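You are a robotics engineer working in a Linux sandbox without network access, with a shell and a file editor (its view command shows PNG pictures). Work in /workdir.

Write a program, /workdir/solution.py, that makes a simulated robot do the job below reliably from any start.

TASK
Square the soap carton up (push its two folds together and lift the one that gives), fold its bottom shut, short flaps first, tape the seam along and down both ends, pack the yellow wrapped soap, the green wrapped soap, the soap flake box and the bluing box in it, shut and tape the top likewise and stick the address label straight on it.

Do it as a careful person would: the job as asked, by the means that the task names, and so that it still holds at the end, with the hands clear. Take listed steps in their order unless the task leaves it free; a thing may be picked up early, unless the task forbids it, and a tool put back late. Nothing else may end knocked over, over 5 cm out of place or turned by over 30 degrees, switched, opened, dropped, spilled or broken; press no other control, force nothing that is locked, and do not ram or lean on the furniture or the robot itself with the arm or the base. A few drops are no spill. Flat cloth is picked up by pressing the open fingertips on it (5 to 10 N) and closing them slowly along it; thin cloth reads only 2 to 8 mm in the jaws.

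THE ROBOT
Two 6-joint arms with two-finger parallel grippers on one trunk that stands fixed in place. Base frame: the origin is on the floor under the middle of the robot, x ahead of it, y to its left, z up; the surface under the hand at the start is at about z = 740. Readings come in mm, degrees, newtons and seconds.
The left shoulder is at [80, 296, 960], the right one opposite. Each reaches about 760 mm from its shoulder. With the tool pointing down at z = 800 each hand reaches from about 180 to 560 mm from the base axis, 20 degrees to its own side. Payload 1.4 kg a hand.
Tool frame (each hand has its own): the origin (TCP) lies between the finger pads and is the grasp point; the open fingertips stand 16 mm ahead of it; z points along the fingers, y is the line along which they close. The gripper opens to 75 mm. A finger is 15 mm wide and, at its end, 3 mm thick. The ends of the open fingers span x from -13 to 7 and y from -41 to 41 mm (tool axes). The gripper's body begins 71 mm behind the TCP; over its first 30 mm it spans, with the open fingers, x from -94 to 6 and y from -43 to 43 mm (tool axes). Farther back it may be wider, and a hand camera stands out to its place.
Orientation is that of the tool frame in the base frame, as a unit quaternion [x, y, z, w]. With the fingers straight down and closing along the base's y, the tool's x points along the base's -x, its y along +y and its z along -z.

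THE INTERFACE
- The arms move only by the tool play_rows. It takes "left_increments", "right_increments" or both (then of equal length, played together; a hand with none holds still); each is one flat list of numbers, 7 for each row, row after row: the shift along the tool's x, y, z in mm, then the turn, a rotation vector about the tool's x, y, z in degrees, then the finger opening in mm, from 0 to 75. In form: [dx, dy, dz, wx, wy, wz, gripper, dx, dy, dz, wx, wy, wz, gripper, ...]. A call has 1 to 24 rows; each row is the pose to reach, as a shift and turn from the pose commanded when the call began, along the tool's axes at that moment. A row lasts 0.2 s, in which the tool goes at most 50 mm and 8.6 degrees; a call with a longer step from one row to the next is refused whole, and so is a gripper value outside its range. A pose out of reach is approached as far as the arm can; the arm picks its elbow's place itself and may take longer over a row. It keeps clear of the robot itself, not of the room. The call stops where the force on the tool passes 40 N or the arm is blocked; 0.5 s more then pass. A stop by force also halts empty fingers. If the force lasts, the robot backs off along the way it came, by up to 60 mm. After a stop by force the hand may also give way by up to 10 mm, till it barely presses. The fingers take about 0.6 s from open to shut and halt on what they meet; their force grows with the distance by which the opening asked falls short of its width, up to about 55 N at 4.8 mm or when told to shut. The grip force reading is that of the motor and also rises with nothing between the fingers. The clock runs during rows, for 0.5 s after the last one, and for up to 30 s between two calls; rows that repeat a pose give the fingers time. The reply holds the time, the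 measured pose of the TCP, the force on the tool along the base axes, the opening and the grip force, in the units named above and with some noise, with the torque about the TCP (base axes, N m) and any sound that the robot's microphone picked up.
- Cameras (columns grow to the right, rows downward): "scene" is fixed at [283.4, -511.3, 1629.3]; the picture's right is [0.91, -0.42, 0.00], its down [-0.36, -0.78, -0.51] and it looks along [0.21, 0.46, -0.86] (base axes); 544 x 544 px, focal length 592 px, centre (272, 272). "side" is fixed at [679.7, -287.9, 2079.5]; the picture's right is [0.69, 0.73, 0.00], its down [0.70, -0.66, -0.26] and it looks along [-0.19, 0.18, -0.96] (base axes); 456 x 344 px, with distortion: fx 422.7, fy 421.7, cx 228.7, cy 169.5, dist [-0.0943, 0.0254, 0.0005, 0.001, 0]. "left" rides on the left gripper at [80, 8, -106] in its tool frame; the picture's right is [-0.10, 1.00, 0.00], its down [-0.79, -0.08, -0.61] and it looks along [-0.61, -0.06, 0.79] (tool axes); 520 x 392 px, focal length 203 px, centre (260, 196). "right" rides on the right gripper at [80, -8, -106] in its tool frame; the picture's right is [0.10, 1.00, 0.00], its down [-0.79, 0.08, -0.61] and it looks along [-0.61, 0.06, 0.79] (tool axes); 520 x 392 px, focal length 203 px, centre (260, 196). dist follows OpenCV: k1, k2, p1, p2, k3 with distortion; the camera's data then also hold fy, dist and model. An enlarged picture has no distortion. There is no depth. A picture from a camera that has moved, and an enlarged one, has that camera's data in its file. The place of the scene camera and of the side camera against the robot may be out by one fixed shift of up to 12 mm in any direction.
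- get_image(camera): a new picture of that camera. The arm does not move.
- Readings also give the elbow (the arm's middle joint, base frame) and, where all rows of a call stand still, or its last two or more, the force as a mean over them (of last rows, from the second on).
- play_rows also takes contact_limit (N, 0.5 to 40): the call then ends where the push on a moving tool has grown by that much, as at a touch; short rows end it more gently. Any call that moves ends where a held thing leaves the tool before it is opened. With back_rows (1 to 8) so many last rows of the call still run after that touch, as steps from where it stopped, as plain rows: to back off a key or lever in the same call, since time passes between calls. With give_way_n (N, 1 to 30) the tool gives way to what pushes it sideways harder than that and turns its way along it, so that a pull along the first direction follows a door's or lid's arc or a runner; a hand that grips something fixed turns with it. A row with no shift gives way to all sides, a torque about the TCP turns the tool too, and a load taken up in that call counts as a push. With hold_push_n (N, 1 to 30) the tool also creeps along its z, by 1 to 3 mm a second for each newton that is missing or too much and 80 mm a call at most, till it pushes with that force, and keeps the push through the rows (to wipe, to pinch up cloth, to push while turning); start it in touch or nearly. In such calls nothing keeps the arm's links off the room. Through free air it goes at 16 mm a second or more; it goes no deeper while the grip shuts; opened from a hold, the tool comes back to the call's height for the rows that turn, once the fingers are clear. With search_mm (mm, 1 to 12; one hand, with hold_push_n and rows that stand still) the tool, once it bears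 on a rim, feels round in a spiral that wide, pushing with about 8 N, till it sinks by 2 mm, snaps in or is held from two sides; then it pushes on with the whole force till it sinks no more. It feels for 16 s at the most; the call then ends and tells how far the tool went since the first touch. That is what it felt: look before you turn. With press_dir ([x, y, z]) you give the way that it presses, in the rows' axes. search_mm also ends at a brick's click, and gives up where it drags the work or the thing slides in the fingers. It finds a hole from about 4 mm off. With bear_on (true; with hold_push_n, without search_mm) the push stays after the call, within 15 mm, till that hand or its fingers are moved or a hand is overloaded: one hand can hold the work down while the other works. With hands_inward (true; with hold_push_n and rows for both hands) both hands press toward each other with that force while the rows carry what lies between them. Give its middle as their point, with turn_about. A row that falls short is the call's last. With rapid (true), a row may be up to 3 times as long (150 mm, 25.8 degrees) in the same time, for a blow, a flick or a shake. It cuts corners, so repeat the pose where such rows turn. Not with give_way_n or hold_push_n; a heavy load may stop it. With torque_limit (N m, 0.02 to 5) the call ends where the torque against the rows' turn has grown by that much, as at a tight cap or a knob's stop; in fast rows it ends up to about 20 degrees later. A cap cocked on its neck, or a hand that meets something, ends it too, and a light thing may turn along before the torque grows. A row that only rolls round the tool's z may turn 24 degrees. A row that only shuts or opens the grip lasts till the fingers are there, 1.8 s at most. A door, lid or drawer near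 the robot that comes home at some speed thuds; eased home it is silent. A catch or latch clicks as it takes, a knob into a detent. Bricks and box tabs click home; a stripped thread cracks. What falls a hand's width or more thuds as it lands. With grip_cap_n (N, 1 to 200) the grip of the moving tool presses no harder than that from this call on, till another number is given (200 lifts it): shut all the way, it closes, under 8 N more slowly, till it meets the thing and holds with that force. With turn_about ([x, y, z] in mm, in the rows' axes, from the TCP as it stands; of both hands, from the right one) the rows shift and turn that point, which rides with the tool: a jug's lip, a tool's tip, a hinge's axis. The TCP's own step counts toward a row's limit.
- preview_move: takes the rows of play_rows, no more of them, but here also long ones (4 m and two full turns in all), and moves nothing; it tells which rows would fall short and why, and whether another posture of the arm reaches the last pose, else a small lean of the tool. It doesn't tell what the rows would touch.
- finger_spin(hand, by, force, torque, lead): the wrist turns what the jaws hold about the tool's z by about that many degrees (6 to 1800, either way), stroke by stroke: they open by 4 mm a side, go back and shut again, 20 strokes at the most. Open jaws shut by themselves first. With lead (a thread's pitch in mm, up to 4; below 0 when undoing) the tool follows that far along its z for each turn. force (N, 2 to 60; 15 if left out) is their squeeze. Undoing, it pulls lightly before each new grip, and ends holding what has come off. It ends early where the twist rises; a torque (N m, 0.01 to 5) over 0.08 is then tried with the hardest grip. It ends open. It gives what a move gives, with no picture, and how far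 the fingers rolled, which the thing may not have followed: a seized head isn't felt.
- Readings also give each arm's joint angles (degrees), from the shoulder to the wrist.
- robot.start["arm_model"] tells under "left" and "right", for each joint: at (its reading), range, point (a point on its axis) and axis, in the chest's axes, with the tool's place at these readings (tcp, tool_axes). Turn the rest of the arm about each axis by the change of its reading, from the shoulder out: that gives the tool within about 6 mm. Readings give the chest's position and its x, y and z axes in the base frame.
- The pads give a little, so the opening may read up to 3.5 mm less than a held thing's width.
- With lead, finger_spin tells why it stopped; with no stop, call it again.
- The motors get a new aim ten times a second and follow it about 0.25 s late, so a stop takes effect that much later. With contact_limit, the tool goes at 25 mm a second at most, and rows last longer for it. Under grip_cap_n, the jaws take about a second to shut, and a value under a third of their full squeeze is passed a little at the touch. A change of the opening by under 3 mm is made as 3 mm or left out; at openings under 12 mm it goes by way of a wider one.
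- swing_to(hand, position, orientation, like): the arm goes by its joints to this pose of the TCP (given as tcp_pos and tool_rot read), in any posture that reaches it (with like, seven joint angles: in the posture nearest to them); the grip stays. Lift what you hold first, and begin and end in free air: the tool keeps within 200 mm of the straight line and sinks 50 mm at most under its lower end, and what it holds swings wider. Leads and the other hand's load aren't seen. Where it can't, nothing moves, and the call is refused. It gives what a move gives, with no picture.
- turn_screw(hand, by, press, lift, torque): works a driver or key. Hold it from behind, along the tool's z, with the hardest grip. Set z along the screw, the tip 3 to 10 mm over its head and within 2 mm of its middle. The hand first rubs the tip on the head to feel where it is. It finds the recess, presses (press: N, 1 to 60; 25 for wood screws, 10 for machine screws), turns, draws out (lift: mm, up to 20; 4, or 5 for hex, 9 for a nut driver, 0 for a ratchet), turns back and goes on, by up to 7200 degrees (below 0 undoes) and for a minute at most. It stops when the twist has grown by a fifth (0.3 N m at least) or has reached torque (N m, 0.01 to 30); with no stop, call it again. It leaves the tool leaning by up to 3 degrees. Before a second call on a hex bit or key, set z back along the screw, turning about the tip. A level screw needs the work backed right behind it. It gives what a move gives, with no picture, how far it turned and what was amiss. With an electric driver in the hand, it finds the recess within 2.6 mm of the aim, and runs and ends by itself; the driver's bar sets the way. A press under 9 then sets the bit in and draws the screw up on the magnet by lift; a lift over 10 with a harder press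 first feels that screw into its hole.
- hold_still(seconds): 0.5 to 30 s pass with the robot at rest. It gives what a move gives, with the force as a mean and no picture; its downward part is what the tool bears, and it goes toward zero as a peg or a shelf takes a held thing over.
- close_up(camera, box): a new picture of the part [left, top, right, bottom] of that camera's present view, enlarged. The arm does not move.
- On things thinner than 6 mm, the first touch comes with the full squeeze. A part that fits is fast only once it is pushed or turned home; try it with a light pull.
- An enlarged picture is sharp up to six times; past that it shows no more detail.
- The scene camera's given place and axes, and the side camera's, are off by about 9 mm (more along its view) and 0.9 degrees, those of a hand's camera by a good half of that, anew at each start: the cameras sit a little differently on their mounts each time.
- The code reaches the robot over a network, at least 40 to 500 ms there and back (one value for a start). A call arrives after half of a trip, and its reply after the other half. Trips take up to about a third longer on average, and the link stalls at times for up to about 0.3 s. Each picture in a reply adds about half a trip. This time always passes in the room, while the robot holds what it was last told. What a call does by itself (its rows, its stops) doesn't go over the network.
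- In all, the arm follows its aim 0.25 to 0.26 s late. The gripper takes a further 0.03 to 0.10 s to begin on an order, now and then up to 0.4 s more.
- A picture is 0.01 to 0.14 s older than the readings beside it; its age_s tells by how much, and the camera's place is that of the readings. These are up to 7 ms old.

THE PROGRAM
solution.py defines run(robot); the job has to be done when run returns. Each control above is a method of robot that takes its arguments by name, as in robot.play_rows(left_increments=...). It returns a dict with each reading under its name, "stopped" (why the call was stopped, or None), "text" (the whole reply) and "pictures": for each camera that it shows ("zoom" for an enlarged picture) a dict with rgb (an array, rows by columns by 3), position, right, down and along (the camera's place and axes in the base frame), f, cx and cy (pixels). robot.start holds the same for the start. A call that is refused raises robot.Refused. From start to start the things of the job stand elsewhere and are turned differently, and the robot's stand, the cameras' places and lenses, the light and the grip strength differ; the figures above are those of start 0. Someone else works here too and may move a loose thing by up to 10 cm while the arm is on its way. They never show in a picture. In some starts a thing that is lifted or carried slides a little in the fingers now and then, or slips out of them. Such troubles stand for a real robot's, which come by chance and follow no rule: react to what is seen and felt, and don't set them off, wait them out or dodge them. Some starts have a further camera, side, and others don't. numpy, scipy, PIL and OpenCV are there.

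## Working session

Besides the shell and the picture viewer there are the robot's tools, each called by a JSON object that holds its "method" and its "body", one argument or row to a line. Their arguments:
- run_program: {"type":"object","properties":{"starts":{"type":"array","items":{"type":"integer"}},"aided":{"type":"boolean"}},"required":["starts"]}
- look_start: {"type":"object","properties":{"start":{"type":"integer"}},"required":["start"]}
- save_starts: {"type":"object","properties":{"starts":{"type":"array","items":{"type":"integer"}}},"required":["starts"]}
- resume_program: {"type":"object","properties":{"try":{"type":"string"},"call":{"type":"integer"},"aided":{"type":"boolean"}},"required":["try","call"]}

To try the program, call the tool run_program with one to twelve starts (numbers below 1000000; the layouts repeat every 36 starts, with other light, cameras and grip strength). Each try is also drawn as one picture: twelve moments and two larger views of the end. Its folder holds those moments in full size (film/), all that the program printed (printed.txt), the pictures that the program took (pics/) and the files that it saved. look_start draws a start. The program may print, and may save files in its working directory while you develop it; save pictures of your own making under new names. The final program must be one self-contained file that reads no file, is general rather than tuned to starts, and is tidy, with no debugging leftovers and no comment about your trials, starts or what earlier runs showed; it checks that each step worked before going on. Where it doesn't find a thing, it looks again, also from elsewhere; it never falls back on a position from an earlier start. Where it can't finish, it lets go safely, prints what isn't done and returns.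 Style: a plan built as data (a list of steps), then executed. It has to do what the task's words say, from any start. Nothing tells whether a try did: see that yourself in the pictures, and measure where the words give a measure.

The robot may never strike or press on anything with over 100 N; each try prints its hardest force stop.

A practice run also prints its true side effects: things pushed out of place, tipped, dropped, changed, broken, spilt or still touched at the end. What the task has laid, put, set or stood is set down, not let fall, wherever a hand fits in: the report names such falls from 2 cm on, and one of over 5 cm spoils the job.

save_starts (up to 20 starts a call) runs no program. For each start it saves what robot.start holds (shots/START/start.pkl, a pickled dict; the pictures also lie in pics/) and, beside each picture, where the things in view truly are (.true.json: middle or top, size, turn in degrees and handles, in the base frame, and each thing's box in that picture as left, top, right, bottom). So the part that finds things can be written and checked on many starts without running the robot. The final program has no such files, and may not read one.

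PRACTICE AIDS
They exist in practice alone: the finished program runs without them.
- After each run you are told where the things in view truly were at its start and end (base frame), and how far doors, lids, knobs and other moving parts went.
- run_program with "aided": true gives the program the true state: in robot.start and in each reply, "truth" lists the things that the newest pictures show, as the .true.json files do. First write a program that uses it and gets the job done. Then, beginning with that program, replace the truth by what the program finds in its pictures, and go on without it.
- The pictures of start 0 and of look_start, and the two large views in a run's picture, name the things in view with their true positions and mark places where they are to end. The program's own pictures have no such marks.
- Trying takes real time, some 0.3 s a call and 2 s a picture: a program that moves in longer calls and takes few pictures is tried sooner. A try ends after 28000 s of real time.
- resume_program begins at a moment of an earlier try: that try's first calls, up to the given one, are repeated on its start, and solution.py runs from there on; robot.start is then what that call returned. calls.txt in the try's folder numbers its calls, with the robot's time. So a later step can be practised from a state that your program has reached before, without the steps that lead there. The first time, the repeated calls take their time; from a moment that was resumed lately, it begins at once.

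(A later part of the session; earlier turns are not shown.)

View /workdir/dev/t1.png

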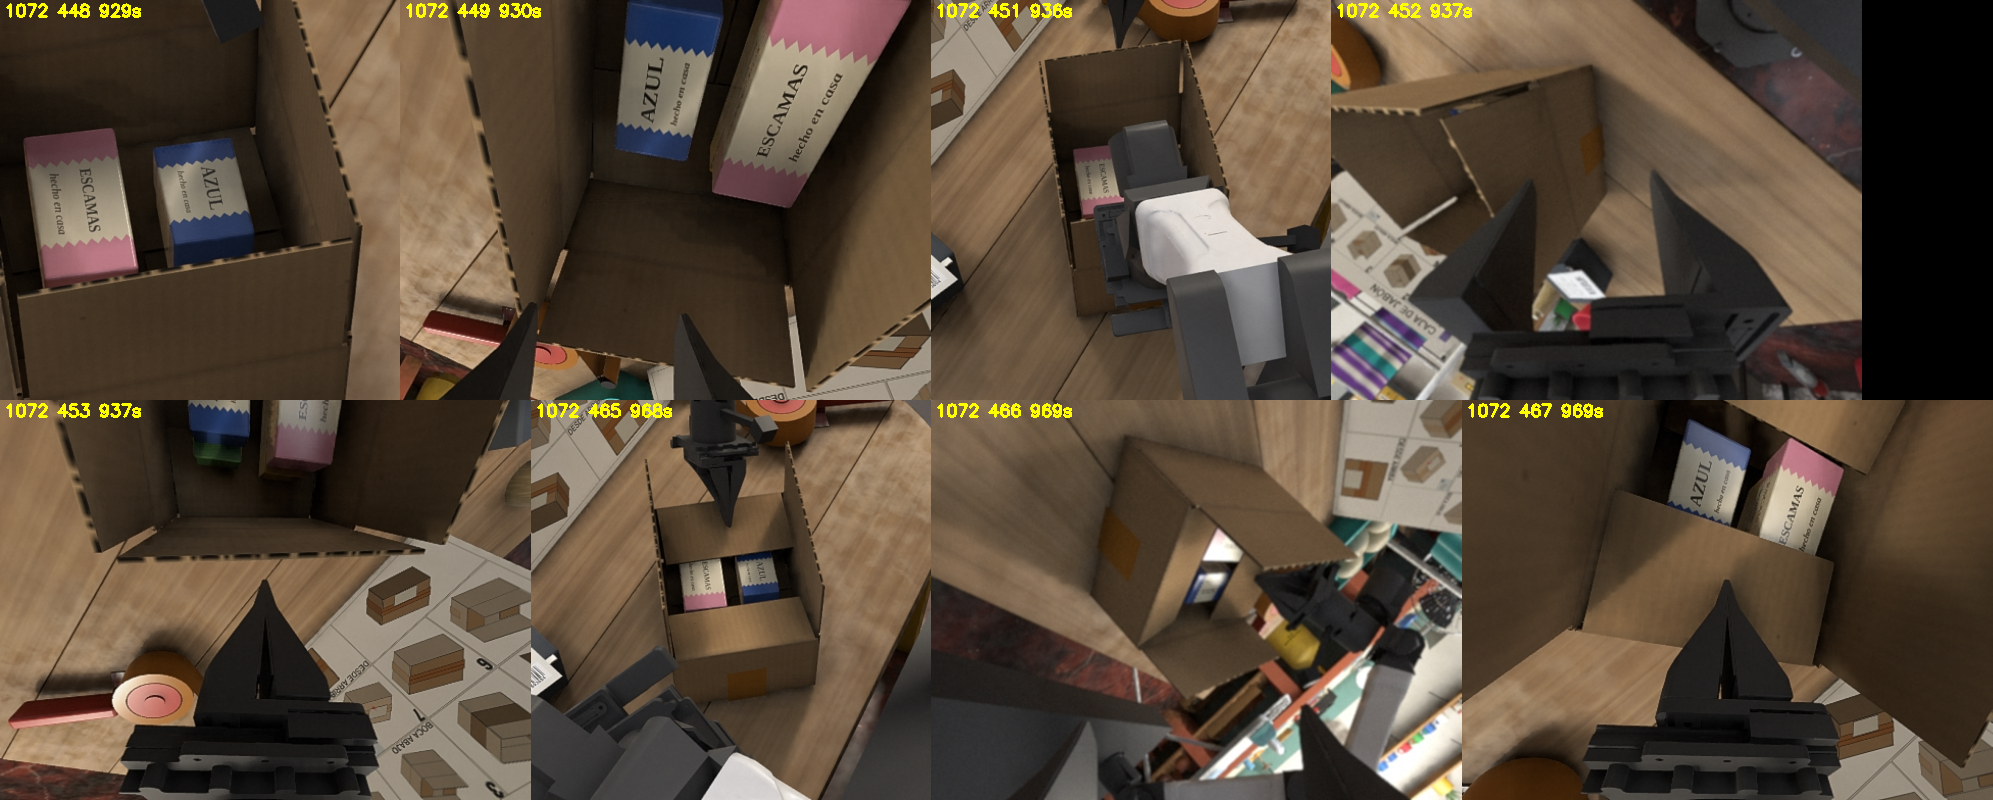

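View /workdir/dev/t2.png

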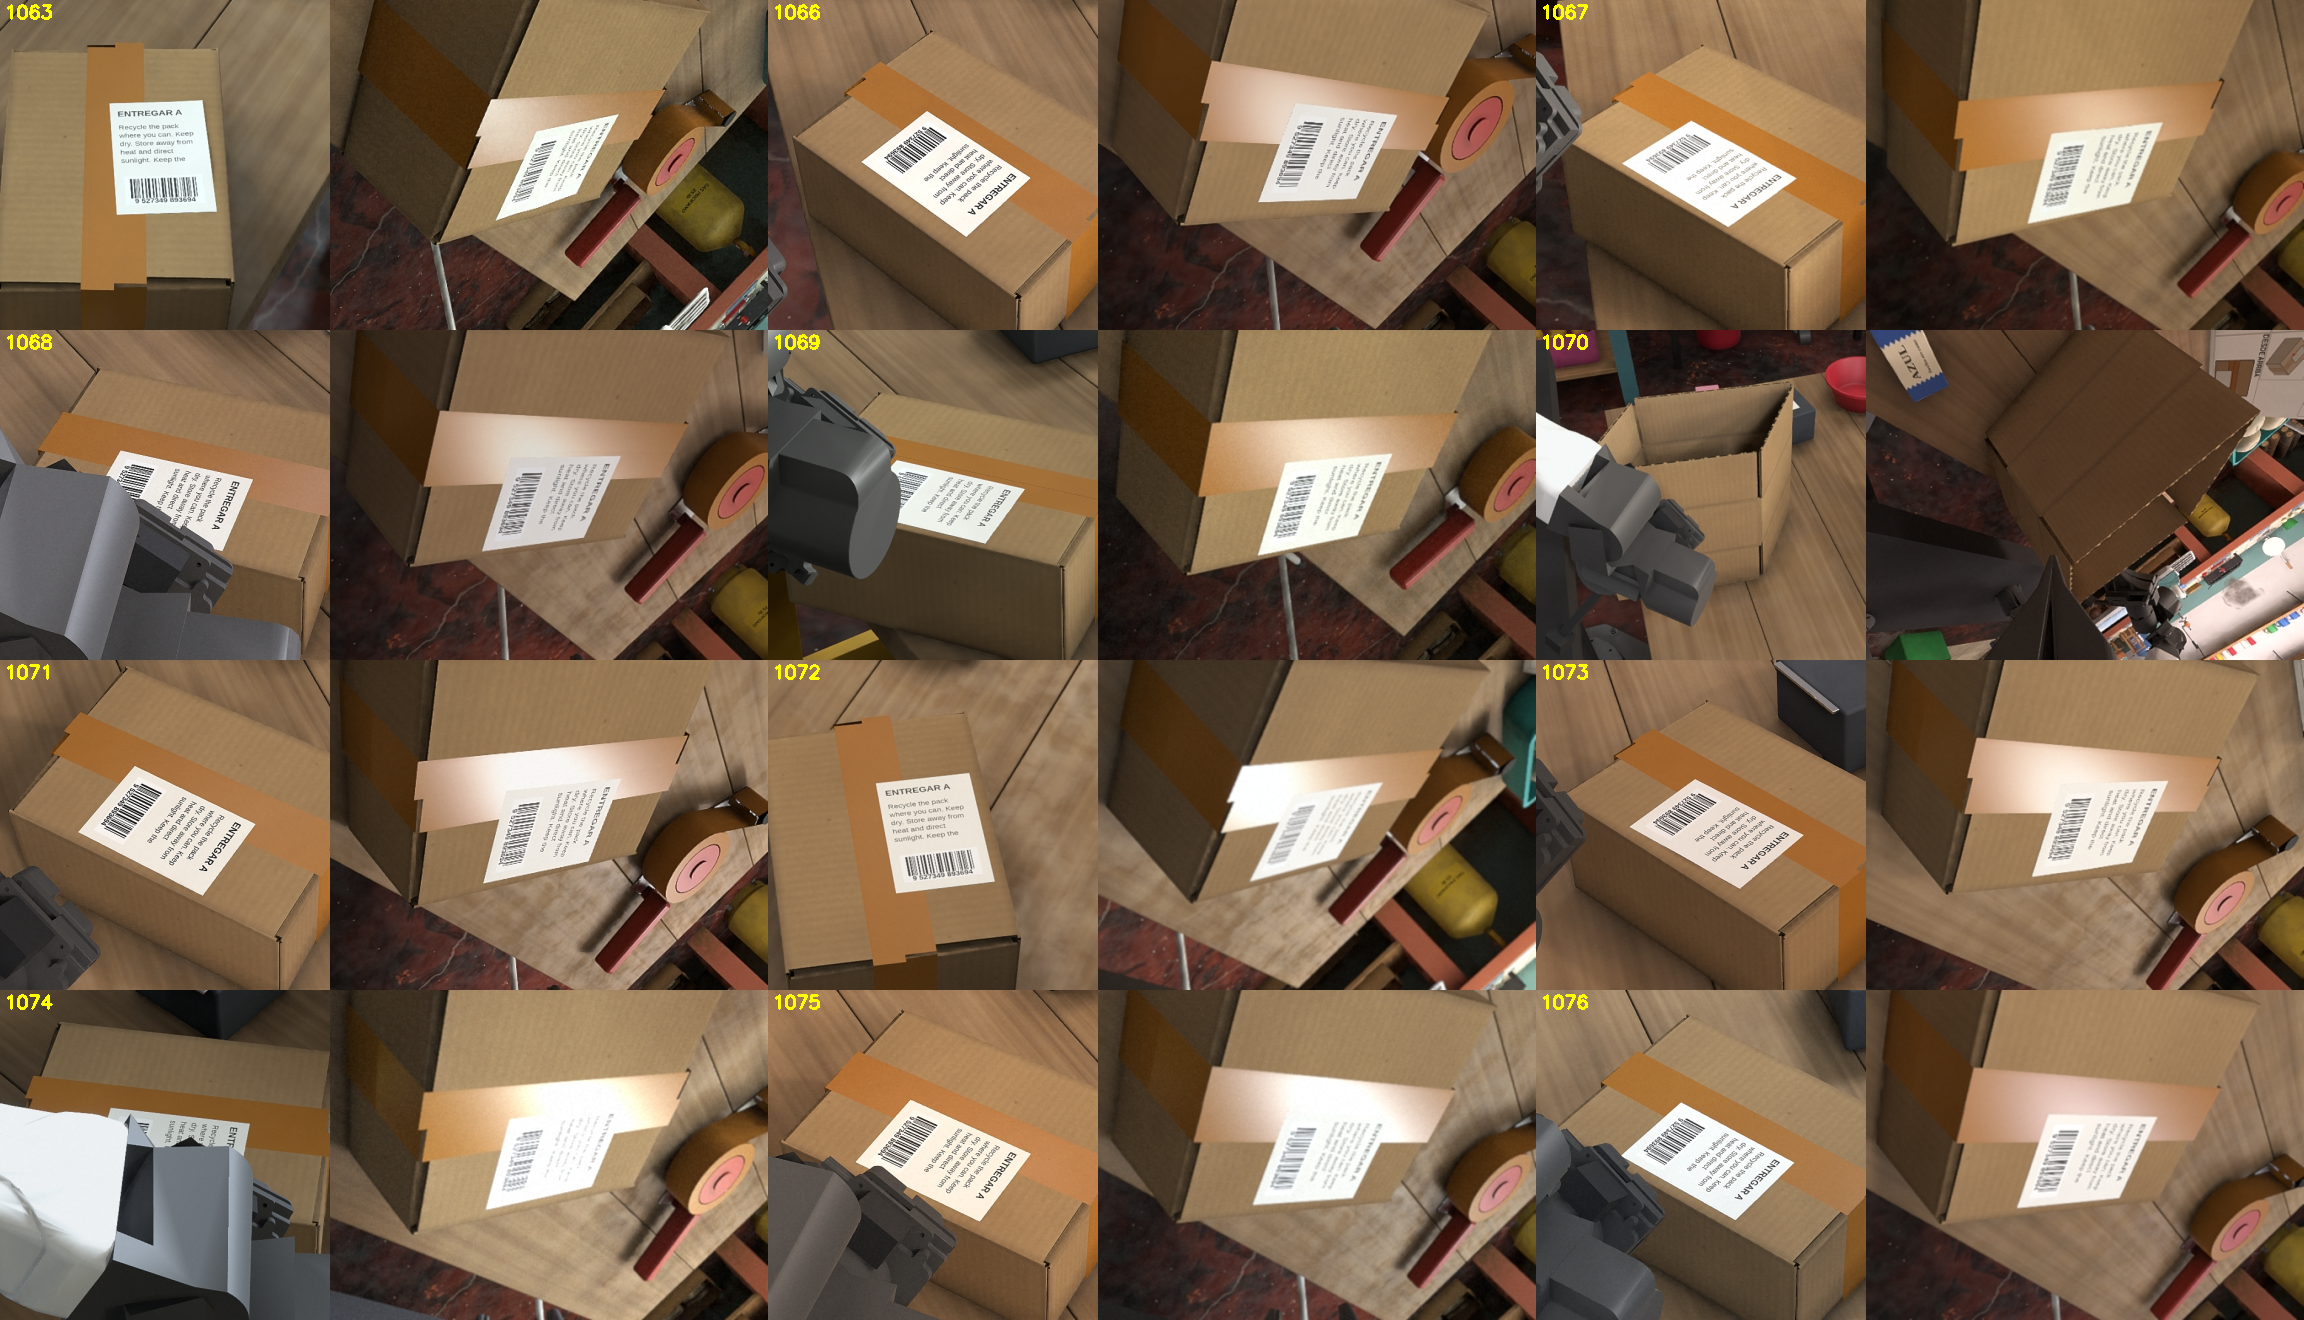

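```bash
cd /workdir; export OMP_NUM_THREADS=1 OPENBLAS_NUM_THREADS=1; cat runs/089_start1070/printed.txt; python3 dev/cv.py 089 1070 -l 0 400 | cut -c1-220 | sed -n 30,130p; cat src/m_turn.py
```

```text
turn it bottom up: the carton is not to be seen as it should stand
turn it bottom up: out of reach for the left hand
turn it bottom up: out of reach for the right hand
turn it bottom up: out of reach for the left hand
turn it bottom up: out of reach for the left hand
turn it bottom up: out of reach for the left hand
Not done: turn it bottom up; fold the bottom's short flaps; set the carton in its place; fold the bottom's far long flap; fold the bottom's near long flap; tape the bottom; turn it upright; pack the yellow wrapped soap; pack the green wrapped soap; pack the soap flake box; pack the bluing box; set the packed carton in its place; fold the top's short flaps; fold the top's far long flap; fold the top's near long flap; tape the top; put the tape gun back; stick the label on; check the label

# ---------------------------------------------------------------- turning the carton between two fingertips

def pinch_pose(axis, hand, x, gap=0.0):
    """Closed fingertips on a short wall, where the y of axis meets it."""
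    slant, swing, roll = x
    normal, along = -SIDE[hand] * axis.R[:, 1], axis.R @ vec(sin(swing), 0, -cos(swing))
    axes = tool_axes(along * sin(slant) - normal * cos(slant), np.cross(axis.R[:, 1], along)) @ rz(-SIDE[hand] * roll)
    return touching(axes, axis.p + normal * (HALF_LENGTH + BOARD / 2), normal, gap)


def pinching(axis, hand, x, squeeze):
    return pushing(hand, pinch_pose(axis, hand, x), squeeze * SIDE[hand] * axis.R[:, 1] + 0.6 * UP)


def pinch_evenly(rig, box, axis, leans, squeeze):
    """Pinches with the two fingertips right across from each other, or else the open carton would be sheared.
    Gives the shift of each hand's command that this took."""
    shifts = dict.fromkeys(HANDS, np.zeros(3))

    def poses(gap):
        return {h: pinch_pose(axis, h, leans[h], gap).shifted(shifts[h]) for h in HANDS}

    def squeezing(share):
        return {h: pinching(axis, h, leans[h], share * squeeze).shifted(shifts[h]) for h in HANDS}

    def misses():
        return {h: (rig.pose(h)(TIP) - pinch_pose(axis, h, leans[h])(TIP)) @ axis.R * (1, 0, 1) @ axis.R.T for h in HANDS}

    rig.both([poses(5)], step=12, rest=2)
    for attempt in range(4):
        shifts = {h: shifts[h] - (0.8 if attempt else 1) * miss for h, miss in misses().items()}
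        rig.both([poses(8), poses(-3), squeezing(0.55)], step=8)
        rig.both([squeezing(1)], step=8, rest=1)
        log('  misses', *[miss @ axis.R for miss in misses().values()])  # DEV
        uneven = np.subtract(*misses().values()) @ box.R * (1, 0, 0.4)
        if np.linalg.norm(uneven) < (0.42 + 0.2 * attempt) * squeeze:
            return shifts
    raise Trouble("the fingertips do not meet the carton evenly")


def carry(job, stages_of, result):
    """Pinches the carton and takes the pinch through stages (lists of axes), pausing after each for it to swing
    and ending early if it has slipped out; then checks that it stands as the result should.
    After a pinch that fails, which a firm one may do by stalling an arm, the next is a little lighter."""
    rig, squeeze = job.rig, job.firmness * (6.4 if result.lower == SHUT else 4.8)

    def plan():
        stages, leans = stages_of(job.carton.pose), {}
        axes = [axis for stage in stages for axis in stage]
        keys = [(axes[0], 25), (axes[-1], 25), (axes[0], 0)] + [(stage[-1], 0) for stage in stages]
        for hand in HANDS:
            def stances(x):
                at_walls = [Stance({hand: pinch_pose(axis, hand, x, gap)}, [Block(axis, (330, 247, 330))]) for axis, gap in keys]
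                return at_walls + [Stance({hand: pinching(axis, hand, x, 0.8 * squeeze)}, commanded=True) for axis, _ in keys[2:]]

            leans[hand] = tune(stances, (52, 40, -18), (8, 25, 4), job.obstacles("carton"))[0]
            log('  pinch', hand, leans[hand], round(DEV.strain, 1))  # DEV
        return {h: pinch_pose(axes[0], h, leans[h], 25) for h in HANDS}, leans

    def apart(axis, gap, back=0.0):
        return {h: pinch_pose(axis, h, leans[h], gap).backed(back) for h in HANDS}

    def between_tips():
        return math.dist(*(rig.pose(h)(TIP) for h in HANDS))

    leans = approach(job, plan, dict.fromkeys(HANDS, 0))
    stages = stages_of(job.carton.pose)
    job.mishaps = [job.carton]
    try:
        shifts = pinch_evenly(rig, job.carton.pose, stages[0][0], leans, squeeze)
    except Trouble:
        job.firmness = max(job.firmness - 0.06, 0.8)
        raise
    dev_note(job, 'pinched')  # DEV
    job.mishaps += [Carton(lying(job.work, wall), wall, result.upper, result.lower) for wall in (88, 65)]
    job.carton, pinched = result, between_tips()
    for stage in stages:
        pinches = [{h: pinching(axis, h, leans[h], squeeze).shifted(shifts[h] / 2) for h in HANDS} for axis in stage]
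        rig.both(pinches, step=9, spin=3, rest=6)
        log('  between tips %.0f %.0f' % (pinched, between_tips()))  # DEV
        dev_note(job, 'carry')  # DEV
        if between_tips() < pinched - 20:
            break
    rig.both([apart(stage[-1], 25)], step=12, rest=1)
    rig.both([apart(stage[-1], 25, 60)], step=30)
    stand_back(job)
    see_carton(job, reach=48, swing=14)
    if job.carton.lies() or job.carton.lower != result.lower:
        raise Trouble("the carton has slipped from the fingers")


def level_frame(box):
    """The frame on the table under the carton's middle, with its y along the carton's."""
    return Pose((*box.p[:2], TABLE), rz(heading(box.R[:, 1]) - 90))


def ahead(frame, *places):
    return [frame @ Pose((x, 0, z)) for x, z in places]


def at_work(job, lower):
    """The carton as it is to stand in the work place, on open or on shut flaps."""
    return Carton(standing(*job.work.p[:2], heading(job.work.R[:, 0]), lower == SHUT), lower=lower)


def stand_up(job):
    """Lifted near its nearer end, the lying carton swings to hang by that end, and is set down so.
    It is drawn back as it rises if its far end would sweep over something."""
    result, things = at_work(job, job.carton.lower), np.vstack([block.dots() for block in job.obstacles("carton")])

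    def stages(box):
        frame = level_frame(box)
        back = 20 * sum(clearances(things, [span(frame, (0, far), (-125, 125), (0, 100))]).min() < 8 for far in (180, 163, 146))
        swing = ahead(frame, (-36, box.p[2] - TABLE - 5), (-24 - 0.3 * back, 142), (4 - 0.7 * back, 184), (34 - back, 210))
        log('  back', back)  # DEV
        height = result.pose.p[2] - TABLE + 36
        over, *down = ahead(job.work, (12, 210), (12, height + 9), (-5, height - 3))
        return [swing, [swing[-1].towards(over, k) for k in np.linspace(0, 1, 6)], down]

    carry(job, stages, result)


def turn_bottom_up(job):
    if job.carton.lies():
        if abs(job.carton.wall - 90) > 9:
            square_up(job)
        stand_up(job)
    bring_to_work(job, 42, 16)


def turn_upright(job):
    """Lifted low and off its middle, the carton swings most of the way over, and is laid on its bottom."""
    def stages(box):
        start = ahead(level_frame(box), (-19, box.p[2] - TABLE - 35), (-19, box.p[2] - TABLE - 15))
        return [start + ahead(job.work, (-5, 145), (0, 180)), ahead(job.work, (-45, 178), (-55, 160)),
                ahead(job.work, (-50, 137), (-15, 132), (12, 114), (32, 87), (19, 87))]

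    if job.carton.lies():
        stand_up(job)
    elif job.carton.lower == OPEN:
        carry(job, stages, at_work(job, SHUT))
    bring_to_work(job)


def in_place(job, near, straight):
    far, turned = level_frame(job.carton.pose).gap(job.work)
    return far < near and turned < straight


def bring_to_work(job, near=26, straight=5.5):
    """Lifts the standing carton to the work place if it is off by more than so many mm or degrees."""
    def stages(box):
        height = box.p[2] - TABLE + 28
        start, goal = level_frame(box) @ Pose((0, 0, height)), job.work @ Pose((0, 0, height))
        return [[start] + [start.towards(goal, k).shifted(12 * UP) for k in np.linspace(0, 1, 5)] + [goal]]

    for attempt in range(3):
        if in_place(job, near + 8 * attempt, straight + attempt):
            return
        carry(job, stages, Carton(at_work(job, job.carton.lower).pose, job.carton.wall, job.carton.upper, job.carton.lower))
    raise Trouble("the carton does not come to stand in its place")
```

View /workdir/runs/089_start1070/film.png

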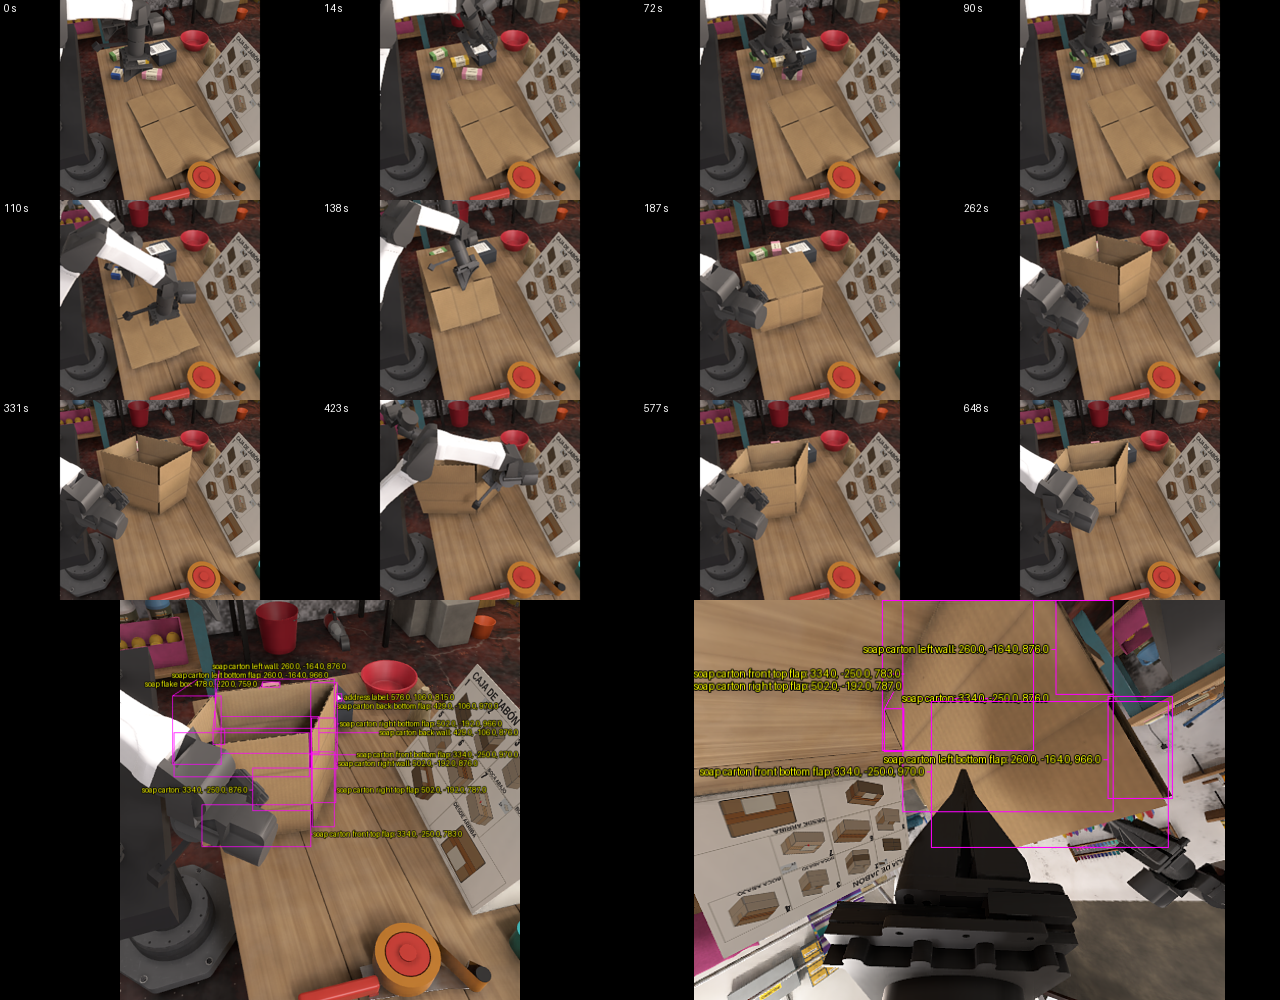

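```bash
cd /workdir; export OMP_NUM_THREADS=1 OPENBLAS_NUM_THREADS=1; cat dev/cv.py | head -40; sed -n 60,200p runs/089_start1070/calls.txt | cut -c1-170; cat src/j_job.py
```

```text
"""cv.py RUN START:calls ...  -> tiles pictures of these calls (a-b ranges);  cv.py RUN START -l t0 t1 lists the calls"""
import sys, glob, cv2, numpy as np, os
run = sys.argv[1]
def load(start):
    d = '/workdir/runs/%s_start%s/' % (run, start)
    calls = {int(l.split()[0]): (float(l.split()[1]), l.split()[3]) for l in open(d + 'calls.txt') if l[0].isdigit()}
    fs = [f for f in sorted(glob.glob(d + 'pics/*.png'), key=lambda f: int(os.path.basename(f).split('_')[0])) if not os.path.basename(f).startswith('000')]
    return calls, dict(zip([n for n, c in calls.items() if c[1] in ('get_image', 'close_up')], fs))
if len(sys.argv) > 3 and sys.argv[3] == '-l':
    calls, pics = load(sys.argv[2]); a, b = map(float, sys.argv[4:6])
    print(' '.join('%d:%.0f%s' % (n, t, {'play_rows': '', 'get_image': 'I', 'close_up': 'Z'}.get(name, name)) for n, (t, name) in calls.items() if a <= t <= b)); sys.exit()
H = int(os.environ.get('H', 330)); C = int(os.environ.get('C', 4)); ims = []
for arg in sys.argv[2:]:
    start, rs = arg.split(':'); calls, pics = load(start)
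    for r in rs.split(','):
        a, b = (r.split('-') * 2)[:2]
        for n in range(int(a), int(b) + 1):
            if n in pics:
                im = cv2.imread(pics[n]); im = cv2.resize(im, None, fx=H / im.shape[0], fy=H / im.shape[0], interpolation=cv2.INTER_AREA)
                cv2.putText(im, '%s %d %.0fs' % (start, n, calls[n][0]), (4, 16), 0, 0.55, (0, 255, 255), 2); ims.append(im)
rows = [np.hstack(ims[k:k + C]) for k in range(0, len(ims), C)]; W = max(r.shape[1] for r in rows)
cv2.imwrite('/workdir/dev/t.png', np.vstack([np.pad(r, ((0, 0), (0, W - r.shape[1]), (0, 0))) for r in rows])); print(len(ims))
60 131.6 s play_rows
61 133.5 s play_rows
62 135.2 s play_rows
63 137.6 s play_rows
64 146.2 s hold_still
65 149.2 s play_rows
66 154.6 s play_rows
67 154.8 s close_up
68 155.1 s close_up
69 155.5 s get_image
70 186.9 s play_rows
71 187.1 s close_up
72 187.4 s close_up
73 187.7 s get_image
74 222.7 s play_rows
75 222.9 s close_up
76 223.2 s get_image
77 223.5 s get_image
78 229.4 s play_rows
79 231.4 s play_rows
80 232.7 s play_rows
81 235.6 s play_rows
82 236.9 s play_rows
83 242.5 s play_rows
84 243.4 s play_rows
85 248.6 s play_rows
86 251.9 s play_rows
87 253.9 s play_rows
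88 255.1 s play_rows
89 261.2 s play_rows
90 262.5 s play_rows
91 262.7 s close_up
92 263.0 s close_up
93 263.4 s close_up
94 292.3 s play_rows
95 292.5 s close_up
96 292.8 s close_up
97 293.1 s close_up
98 323.1 s play_rows
99 324.0 s play_rows
100 325.3 s play_rows
101 325.5 s close_up
102 325.9 s close_up
103 326.2 s close_up
104 331.4 s get_image
105 331.7 s get_image
106 332.0 s get_image
107 363.4 s play_rows
108 363.6 s close_up
109 363.9 s close_up
110 364.3 s close_up
111 398.8 s play_rows
112 399.0 s close_up
113 399.4 s get_image
114 399.7 s get_image
115 411.1 s play_rows
116 413.0 s play_rows
117 414.3 s play_rows
118 417.4 s play_rows
119 418.8 s play_rows
120 423.3 s play_rows
121 425.3 s play_rows
122 426.4 s play_rows
123 432.4 s play_rows
124 433.7 s play_rows
125 433.9 s close_up
126 434.2 s close_up
127 434.5 s close_up
128 464.5 s play_rows
129 465.4 s play_rows
130 467.1 s play_rows
131 467.3 s close_up
132 467.6 s close_up
133 467.9 s get_image
134 480.4 s play_rows
135 481.3 s play_rows
136 482.7 s play_rows
137 482.9 s close_up
138 483.2 s close_up
139 483.5 s get_image
140 503.7 s play_rows
141 505.8 s play_rows
142 506.0 s close_up
143 506.3 s get_image
144 506.6 s get_image
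145 515.1 s play_rows
146 515.3 s close_up
147 515.6 s get_image
148 516.0 s get_image
149 522.6 s play_rows
150 524.3 s play_rows
151 525.6 s play_rows
152 528.1 s play_rows
153 529.5 s play_rows
154 535.1 s play_rows
155 536.2 s play_rows
156 538.1 s play_rows
157 539.2 s play_rows
158 544.6 s play_rows
159 544.8 s close_up
160 545.1 s close_up
161 545.4 s close_up
162 576.8 s play_rows
163 577.0 s close_up
164 577.3 s close_up
165 577.6 s close_up
166 610.4 s play_rows
167 612.5 s play_rows
168 612.6 s close_up
169 613.0 s get_image
170 613.3 s get_image
171 619.1 s play_rows
172 620.0 s play_rows
173 626.5 s play_rows
174 628.2 s play_rows
175 628.4 s close_up
176 628.7 s close_up
177 629.0 s get_image
178 635.5 s play_rows
179 636.4 s play_rows
180 637.8 s play_rows
181 638.0 s close_up
182 638.3 s close_up
183 638.6 s get_image
184 644.5 s play_rows
185 645.4 s play_rows
186 646.8 s play_rows
187 647.0 s close_up
188 647.3 s close_up
189 647.6 s get_image

# ---------------------------------------------------------------- what is known, and looking again

SURVEY = {"left": [(12, 5, 104, 66, 90, 10), (12, 8, 100, 62, 112, -55), (40, -2, 108, 62, 116, -80),
                   (20, 22, 80, 48, 80, -75), (8, 8, 116, 42, 56, 40), (20, 18, 86, 76, 72, 85)],
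          "right": [(6, 5, 104, 66, 90, 5), (-12, 8, 100, 62, 112, -62), (14, -2, 108, 62, 118, -100),
                    (20, 22, 80, 48, 80, -75), (8, 8, 116, 42, 56, 40), (20, 18, 86, 76, 72, 85)]}
REST = {"left": forward("left", (-5, 2, 98, 72, 90, 0)), "right": forward("right", (-18, 2, 98, 72, 90, 0))}
GUN_BLOCKS = [span(Pose(), (-297, -160), (18, 42), (-29, 18)), span(Pose(), (-165, -52), (-5, 112), (-29, 29)),
              span(Pose(), (-60, 12), (-12, 35), (-29, 27))]
LOOKOUTS = {"left": [(345, 65, 1085, 100), (322, 175, 1040, 94)], "right": [(255, -355, 952, 0)]}
THING_MATCH, CARTON_MATCH, CLEAR_MATCH = 0.4, 0.16, 0.215


class Job:
    """The robot, and all that is known of the table and the things on it."""

    def __init__(self, robot):
        self.rig = Rig(robot)
        self.table = self.carton = self.gun = self.gun_home = self.feeder = None
        self.goods, self.packed, self.clutter, self.mishaps = {}, {}, [], []
        self.square_at = self.route = self.work = self.zone = self.keeping = None
        self.holding, self.pressing, self.lost, self.firmness = {}, False, {}, 1.0

    def things(self):
        """Blocks for each of the loose things on the table."""
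        things = {name: [block] for name, block in self.goods.items()}
        if self.gun:
            things["gun"] = [block.moved(self.gun) for block in GUN_BLOCKS]
        if self.feeder:
            things["feeder"] = [FEEDER.moved(self.feeder), Block(self.feeder, LABEL)]
        if self.carton:
            things["carton"] = self.carton.blocks()
        carried = [name for name, _ in self.holding.values()]
        return {name: blocks for name, blocks in things.items() if name not in carried}

    def other_goods(self, name):
        return [good for other, good in {**self.goods, **self.packed}.items() if other != name and other not in self.lost]

    def take_up(self, hand, name, grasp, balls):
        self.holding[hand], self.rig.held[hand] = (name, grasp), placed(grasp.inv(), balls)

    def let_be(self, hand, place):
        name, self.rig.held[hand] = self.holding.pop(hand)[0], NOTHING
        if name in GOODS:
            self.goods[name] = place
        if name == "gun":
            self.gun = place

    def obstacles(self, *without):
        return self.clutter + [b for name, blocks in self.things().items() if name not in without for b in blocks]

    def travel(self, goals, grips=None, **options):
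        """Takes hands to their goals; an idle hand that would be in the way goes to rest."""
        for hand, goal in list(goals.items()):
            idle = OTHER[hand] not in goals and not (self.keeping or self.pressing)
            wanted = np.vstack([hand_balls(hand, p, 75, inverse(hand, p)) for p in (goal, goal.backed(-80))])
            if idle and balls_apart(wanted, self.rig.balls(OTHER[hand])).min() < 60:
                goals = {**goals, OTHER[hand]: REST[OTHER[hand]]}
        travel(self.rig, goals, self.obstacles(), grips, **options)


def look_round(job, postures=range(6)):
    """Views of the whole table from several postures of both arms."""
    views = []
    for k in postures:
        job.travel({h: forward(h, SURVEY[h][k]) for h in HANDS}, {h: 75 for h in HANDS if h not in job.holding}, rest=2)
        views += [job.rig.look(camera) for camera in (CAMERAS if k == 1 else HANDS)]
    return views


def look_from_here(job):
    return [job.rig.look(camera) for camera in CAMERAS]


def look_from_elsewhere(job):
    return look_round(job, (1, 3, 5))


def sure(found, least, what):
    pose, match = found
    if match < least:
        raise Trouble(f"the {what} is not to be seen")
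    return pose


def survey(job):
    """Calibrates arms and cameras by views of the table, and finds all things in them."""
    rig = job.rig
    views = look_round(job)
    calibration = calibrate(views, rig.nominal_mounts)
    log('calibrated', calibration['good'], calibration['miss'])  # DEV
    if min(calibration["good"][h] for h in HANDS) < 150:
        raise Trouble("the cameras show too little of the table")
    rig.adopt(calibration)
    Stance.offsets = rig.offsets
    dump('survey.pkl', dict(views=[plain(v) for v in views], start=list(DEV.truth.values())))  # DEV
    middle = level_grid(np.arange(330, 640, 10.0), np.arange(-450, 250, 10.0), TABLE)
    for camera in CAMERAS:
        tints = [chroma(v.sample(v.rgb, middle))[v.sees(middle)] for v in views if v.camera == camera]
        rig.casts[camera] = np.median(np.vstack(tints), axis=0) - WOOD
    for view in views:
        view.cast = rig.casts[view.camera]
    table = job.table = Table(views)
    for name in sorted(GOODS):
        job.goods[name] = sure(find_good(views, table, name, job.other_goods(name)), THING_MATCH, name)
    job.feeder = sure(find_label(views, table), THING_MATCH, "label")
    job.gun = job.gun_home = sure(find_gun(views, table), THING_MATCH - 0.1, "tape gun")
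    job.carton = Carton(sure(find_flat(views, table), CARTON_MATCH, "carton"), 2.0)
    job.clutter = table.clutter(views, [b for blocks in job.things().values() for b in blocks])
    dev_survey(job, views)  # DEV


def stand_back(job, hands=HANDS):
    """Takes hands to where they look down on the carton and leave the scene camera's view of it free."""
    middle = vec(*job.carton.pose.p[:2], TABLE + 50)
    line_of_sight = np.linspace([*middle, 50], [*job.rig.scene.pose.p, 0], 40)

    def pose(x):
        return Pose(x[:3], tool_axes(middle - x[:3], (-1, 0, -1)) @ rz(x[3]))

    def lookout(hand):
        def hiding(x):
            return max(0, -balls_apart(hand_balls(hand, pose(x), 75, inverse(hand, pose(x))), line_of_sight).min())

        usual = min(LOOKOUTS[hand], key=hiding)
        return pose(tune(lambda x: [Stance({hand: pose(x)}, openings={hand: 75})], usual, (25, 25, 20, 20), job.obstacles())[0])

    job.travel({h: lookout(h) for h in hands}, rest=2)


def see_carton(job, *flaps, reach=16, swing=5, wide_look=None):
    """Measures where the carton is and how the named upper flaps stand; gives how far it was off (mm).
    job.mishaps lists the other ways in which it may have come to lie."""
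    before, screens = job.carton, job.obstacles("carton")[len(job.clutter):]

    def fitted(guess, far, turned):
        sight = Sight(views, guess.pose.p, 250 + far, screens)
        seen = Carton(sight.fit(guess.model(), guess.pose, far, turned), guess.wall, guess.upper, guess.lower)
        loose_walls = seen.upper == seen.lower == OPEN and (job.mishaps or seen.wall > 10)
        if loose_walls:
            seen = fit_walls(sight, seen)
        for flap in flaps:
            seen.upper[flap] = flap_angle(sight, seen, flap)
        if flaps or loose_walls:
            seen.pose = sight.fit(seen.model(), seen.pose, 6, 1)
        return seen, sight.match(seen.model(), seen.pose) * (1.5 if seen.upper == seen.lower == SHUT else 1)

    for last_look in (bool(job.keeping or job.holding or job.pressing), True):
        views = job.rig.look_at(before.pose.p, 460 + 2 * reach)
        seen, match = fitted(before, reach, swing)
        if match < CLEAR_MATCH + 0.04 * bool(job.mishaps):
            log('   weak %.2f' % match)  # DEV
            searches = [(before, 112, 36)] + [(guess, 72, 20) for guess in job.mishaps]
            if wide_look and match < CARTON_MATCH:
                views = wide_look(job)
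                searches += [(guess, 200, 60) for guess in (before, *job.mishaps)]
            other, fit = max((fitted(*search) for search in searches), key=lambda option: option[1])
            if fit > max(match + 0.03, CLEAR_MATCH - 0.02) or fit > max(match + 0.06, CARTON_MATCH):
                seen, match = other, fit
        dev_carton(job, views, seen, match, flaps)  # DEV
        off = np.dot(before.pose.gap(seen.pose), (1, 2.5))
        if job.mishaps:
            least = CARTON_MATCH if last_look else CLEAR_MATCH
        else:
            least = CARTON_MATCH - last_look * (0.07 if off < 8 else 0.04)
        if match > least:
            job.carton, job.mishaps = seen, []
            return off
        if last_look:
            raise Trouble("the carton is not to be seen as it should stand")
        stand_back(job)


def fit_walls(sight, carton):
    """The open carton with the angle between its walls measured."""
    for step, count, reach, swing in ((3.0, 6, 24, 2.3), (1.5, 2, 4.5, 0.6)):
        options = [carton.sheared(wall) for wall in np.clip(carton.wall + step * np.arange(-count, count + 1), 2, 135)]
        models = [option.model() for option in options]
        for option, model in zip(options, models):
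            option.pose = sight.best_near(model, option.pose, reach, swing, step)[0]
        carton = options[np.argmax([sight.match(m, o.pose, max(1.2, 0.7 * step)) for o, m in zip(options, models)])]
    return carton


def flap_angle(sight, carton, flap):
    def score(angle, blur):
        return sight.scores(carton.flap_model(flap, angle), carton.pose, np.zeros((1, 3)), blur)[0]

    angles = np.arange(-15, 58 if flap in LONG_FLAPS else 121, 3.0)
    if flap in LONG_FLAPS and carton.upper[flap] == 90:
        shut = score(90, 2.1)
        angles = [a for a in angles if score(a, 2.1) > (max(20, 8 + 1.6 * shut) if 31 < a < 49 else 25 + 3 * max(shut, 0))]
        if not angles:
            return 90.0
    rough = max(angles, key=lambda a: score(a, 2.1) * (1.5 if abs(a - carton.upper[flap]) < 13 else 1))
    return max(rough + np.arange(-2, 3.0), key=lambda a: score(a, 1.2))


def approach(job, plan, grips, *flaps):
    """Takes hands to the start that plan() gives with its moves, again if the carton has moved meanwhile."""
    for _ in range(3):
        start, moves = plan()
        job.travel(start, grips, rest=1)
        if see_carton(job, *flaps) < 11:
            if any(job.rig.aim[h].gap(start[h])[0] > 10 for h in start):
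                job.travel(start, grips, rest=1)
            return moves
    raise Trouble("the carton does not stay in place")


def see_close(job, model, guess, size, hand, least=THING_MATCH):
    """The pose of a thing that is about at guess, from a close look; None if it is not there."""
    views = job.rig.look_at(guess.p, size + 120, ("scene", hand))
    pose, match = best_fit(views, model, [guess], size, 16, 16, job.carton.blocks())
    dev_thing(job, views, model, guess, pose, match)  # DEV
    return pose if match > least else None


def search(job, find, what):
    """Looks for a thing all over the table: from where the hands are, then from elsewhere."""
    found, match = find(look_from_here(job), job.table)
    log('   searched', what, match)  # DEV
    if match > THING_MATCH + 0.1:
        return found
    return sure(find(look_from_elsewhere(job), job.table), THING_MATCH - 0.1, what)
```

```bash
cd /workdir; export OMP_NUM_THREADS=1 OPENBLAS_NUM_THREADS=1; H=400 C=6 python3 dev/cv.py 089 1070:67-77,91-114; cat dev/replay.py; cat dev/r13.py
```

```text
27
"""Replays the pictures of a clean run: R = Replay('081_start1030'); R.views(239, 240, 241); R.job"""
import json
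exec(open('/workdir/dev/lib.py').read())
for _n in ('dev_survey', 'dump', 'dev_carton', 'dev_thing', 'keep'): globals()[_n] = lambda *a, **k: None
def _pic(f):
    d = json.load(open(f[:-4] + '.json')); d['rgb'] = cv2.imread(f)[..., ::-1].copy(); return d
class Replay:
    Refused = KeyError
    def __init__(self, run):
        d = '/workdir/runs/%s/' % run
        self.calls = {int(l.split()[0]): (float(l.split()[1]), l.split()[3]) for l in open(d + 'calls.txt') if l[0].isdigit()}
        fs = [f for f in sorted(glob.glob(d + 'pics/*.png'), key=lambda f: int(os.path.basename(f).split('_')[0])) if not os.path.basename(f).startswith('000')]
        self.files = dict(zip([n for n, c in self.calls.items() if c[1] in ('get_image', 'close_up')], fs))
        self.start = {'pictures': {c: _pic(d + 'pics/000_%s.png' % c) for c in CAMERAS}}
        self.mount = {h: Pose((80, -8 * SIDE[h], -106), tool_axes((-0.6097, 0.0597 * SIDE[h], 0.7902), (0.0974 * SIDE[h], 0.9953, 0))) for h in HANDS}
        for h in HANDS: self.set(self.start, h, self.start['pictures'][h], 75)
        cache = '/workdir/dev/rp_%s.pkl' % run
        if os.path.exists(cache): self.job = pload(cache, self); return
        job = self.job = Job(self); groups = self.groups()[:6]
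        globals()['look_round'], old = (lambda job, postures=0: [v for g in groups for v in self.views(*g, opening=(75, 75))]), look_round
        survey(job); globals()['look_round'] = old; pdump(cache, job, self)
    def groups(self):
        out = []
        for n in self.files:
            if out and out[-1][-1] == n - 1 and self.camera(n, out[-1]) is not None: out[-1].append(n)
            else: out.append([n])
        return out
    def camera(self, n, before=()):
        f = self.files[n]; name = f[:-4].split('_')[-1]; p = vec(*json.load(open(f[:-4] + '.json'))['position'])
        if name == 'zoom':
            name = 'scene' if math.dist(p, self.start['pictures']['scene']['position']) < 2 else 'right' if 'left' in [self.camera(m, before[:k]) for k, m in enumerate(before)] or p[1] < -170 else 'left'
        order = [CAMERAS.index(self.camera(m, before[:k])) for k, m in enumerate(before)]
        return name if not order or CAMERAS.index(name) > max(order) else None
    def set(self, reply, h, picture, opening):
        tool = View(picture, h).told @ self.mount[h].inv()
        reply.update({h + '_tcp_pos': tool.p, h + '_tool_rot': Rotation.from_matrix(tool.R).as_quat(), h + '_opening': opening, 'time_s': 0})
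    def get_image(self, camera): return {'pictures': {camera: self.now[camera]}}
    def views(self, *ns, opening=(0, 0)):
        rig = self.job.rig; rig.reply = dict(rig.reply); self.now = {}
        for k, n in enumerate(ns):
            c = self.camera(n, ns[:k]); self.now[c] = _pic(self.files[n])
            if c in HANDS: self.set(rig.reply, c, self.now[c], opening[HANDS.index(c)])
        return [rig.look(c) for c in self.now]
    def see(self, ns, carton, *flaps, opening=(0, 0), **k):
        job = self.job; job.carton = carton; views = self.views(*ns, opening=opening)
        job.rig.look_at = lambda *a, **k: views; globals()['stand_back'] = lambda *a: None
        return see_carton(job, *flaps, **k)
exec(open('/workdir/dev/replay.py').read())
R = Replay('088_start1063'); job = R.job; choose_places(job); job.goods = {}
print('offsets', job.rig.offsets, 'scene', job.rig.scene.pose.p - job.rig.scene.told.p)
ims = []
def show(job, views, seen, match, flaps):
    s = Sight(views, seen.pose.p, 280, [])
    parts = [(k.view.camera[0], *[round(float(np.ravel(v)[0]),1) for v in k.scores(seen.model(), seen.pose, np.zeros((1,3)), 1.2)]) for k in s.clues]
    own = [(v.camera[0], (lambda p: (*(p.p-seen.pose.p)[:2].round().tolist(), round(Sight([v], seen.pose.p, 280, []).match(seen.model(), p),2)))(Sight([v], seen.pose.p, 280, []).fit(seen.model(), seen.pose, 24, 4))) for v in views]
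    print('   m=%.3f' % match, seen.pose.p.round(1), round(heading(seen.pose.R[:,1])-90,1), parts, own)
    if len(ims) < 3*(NS.index(ns)+1): ims.extend(overlay(v, seen.model(), seen.pose, 420) for v in views)
dev_carton = show
up = at_work(job, SHUT)
aj = at_work(job, SHUT); aj.pose = Pose((433,-191,792.25), rz(31)); aj.upper = dict(left=104., right=90., far=42., near=42.)
sh = at_work(job, SHUT); sh.pose = aj.pose; sh.upper = dict(SHUT)
L = [((262,263,264), up, (0,0), 32), ((272,273,274), up, (0,0), 32), ((546,547,548), aj, (75,0), 16), ((550,551,552), aj, (75,0), 16), ((624,625,626), sh, (0,52), 32), ((657,658,659), sh, (0,0), 16), ((661,662,663), sh, (0,0), 16)]
NS = [l[0] for l in L]
for ns, c, op, reach in L:
    print(ns)
    try: R.see(ns, Carton(c.pose, 90, dict(c.upper), dict(c.lower)), reach=reach, swing=8 if reach>16 else 5, opening=op)
    except Trouble as e: print(e)
save(grid_of(ims, 6))
```

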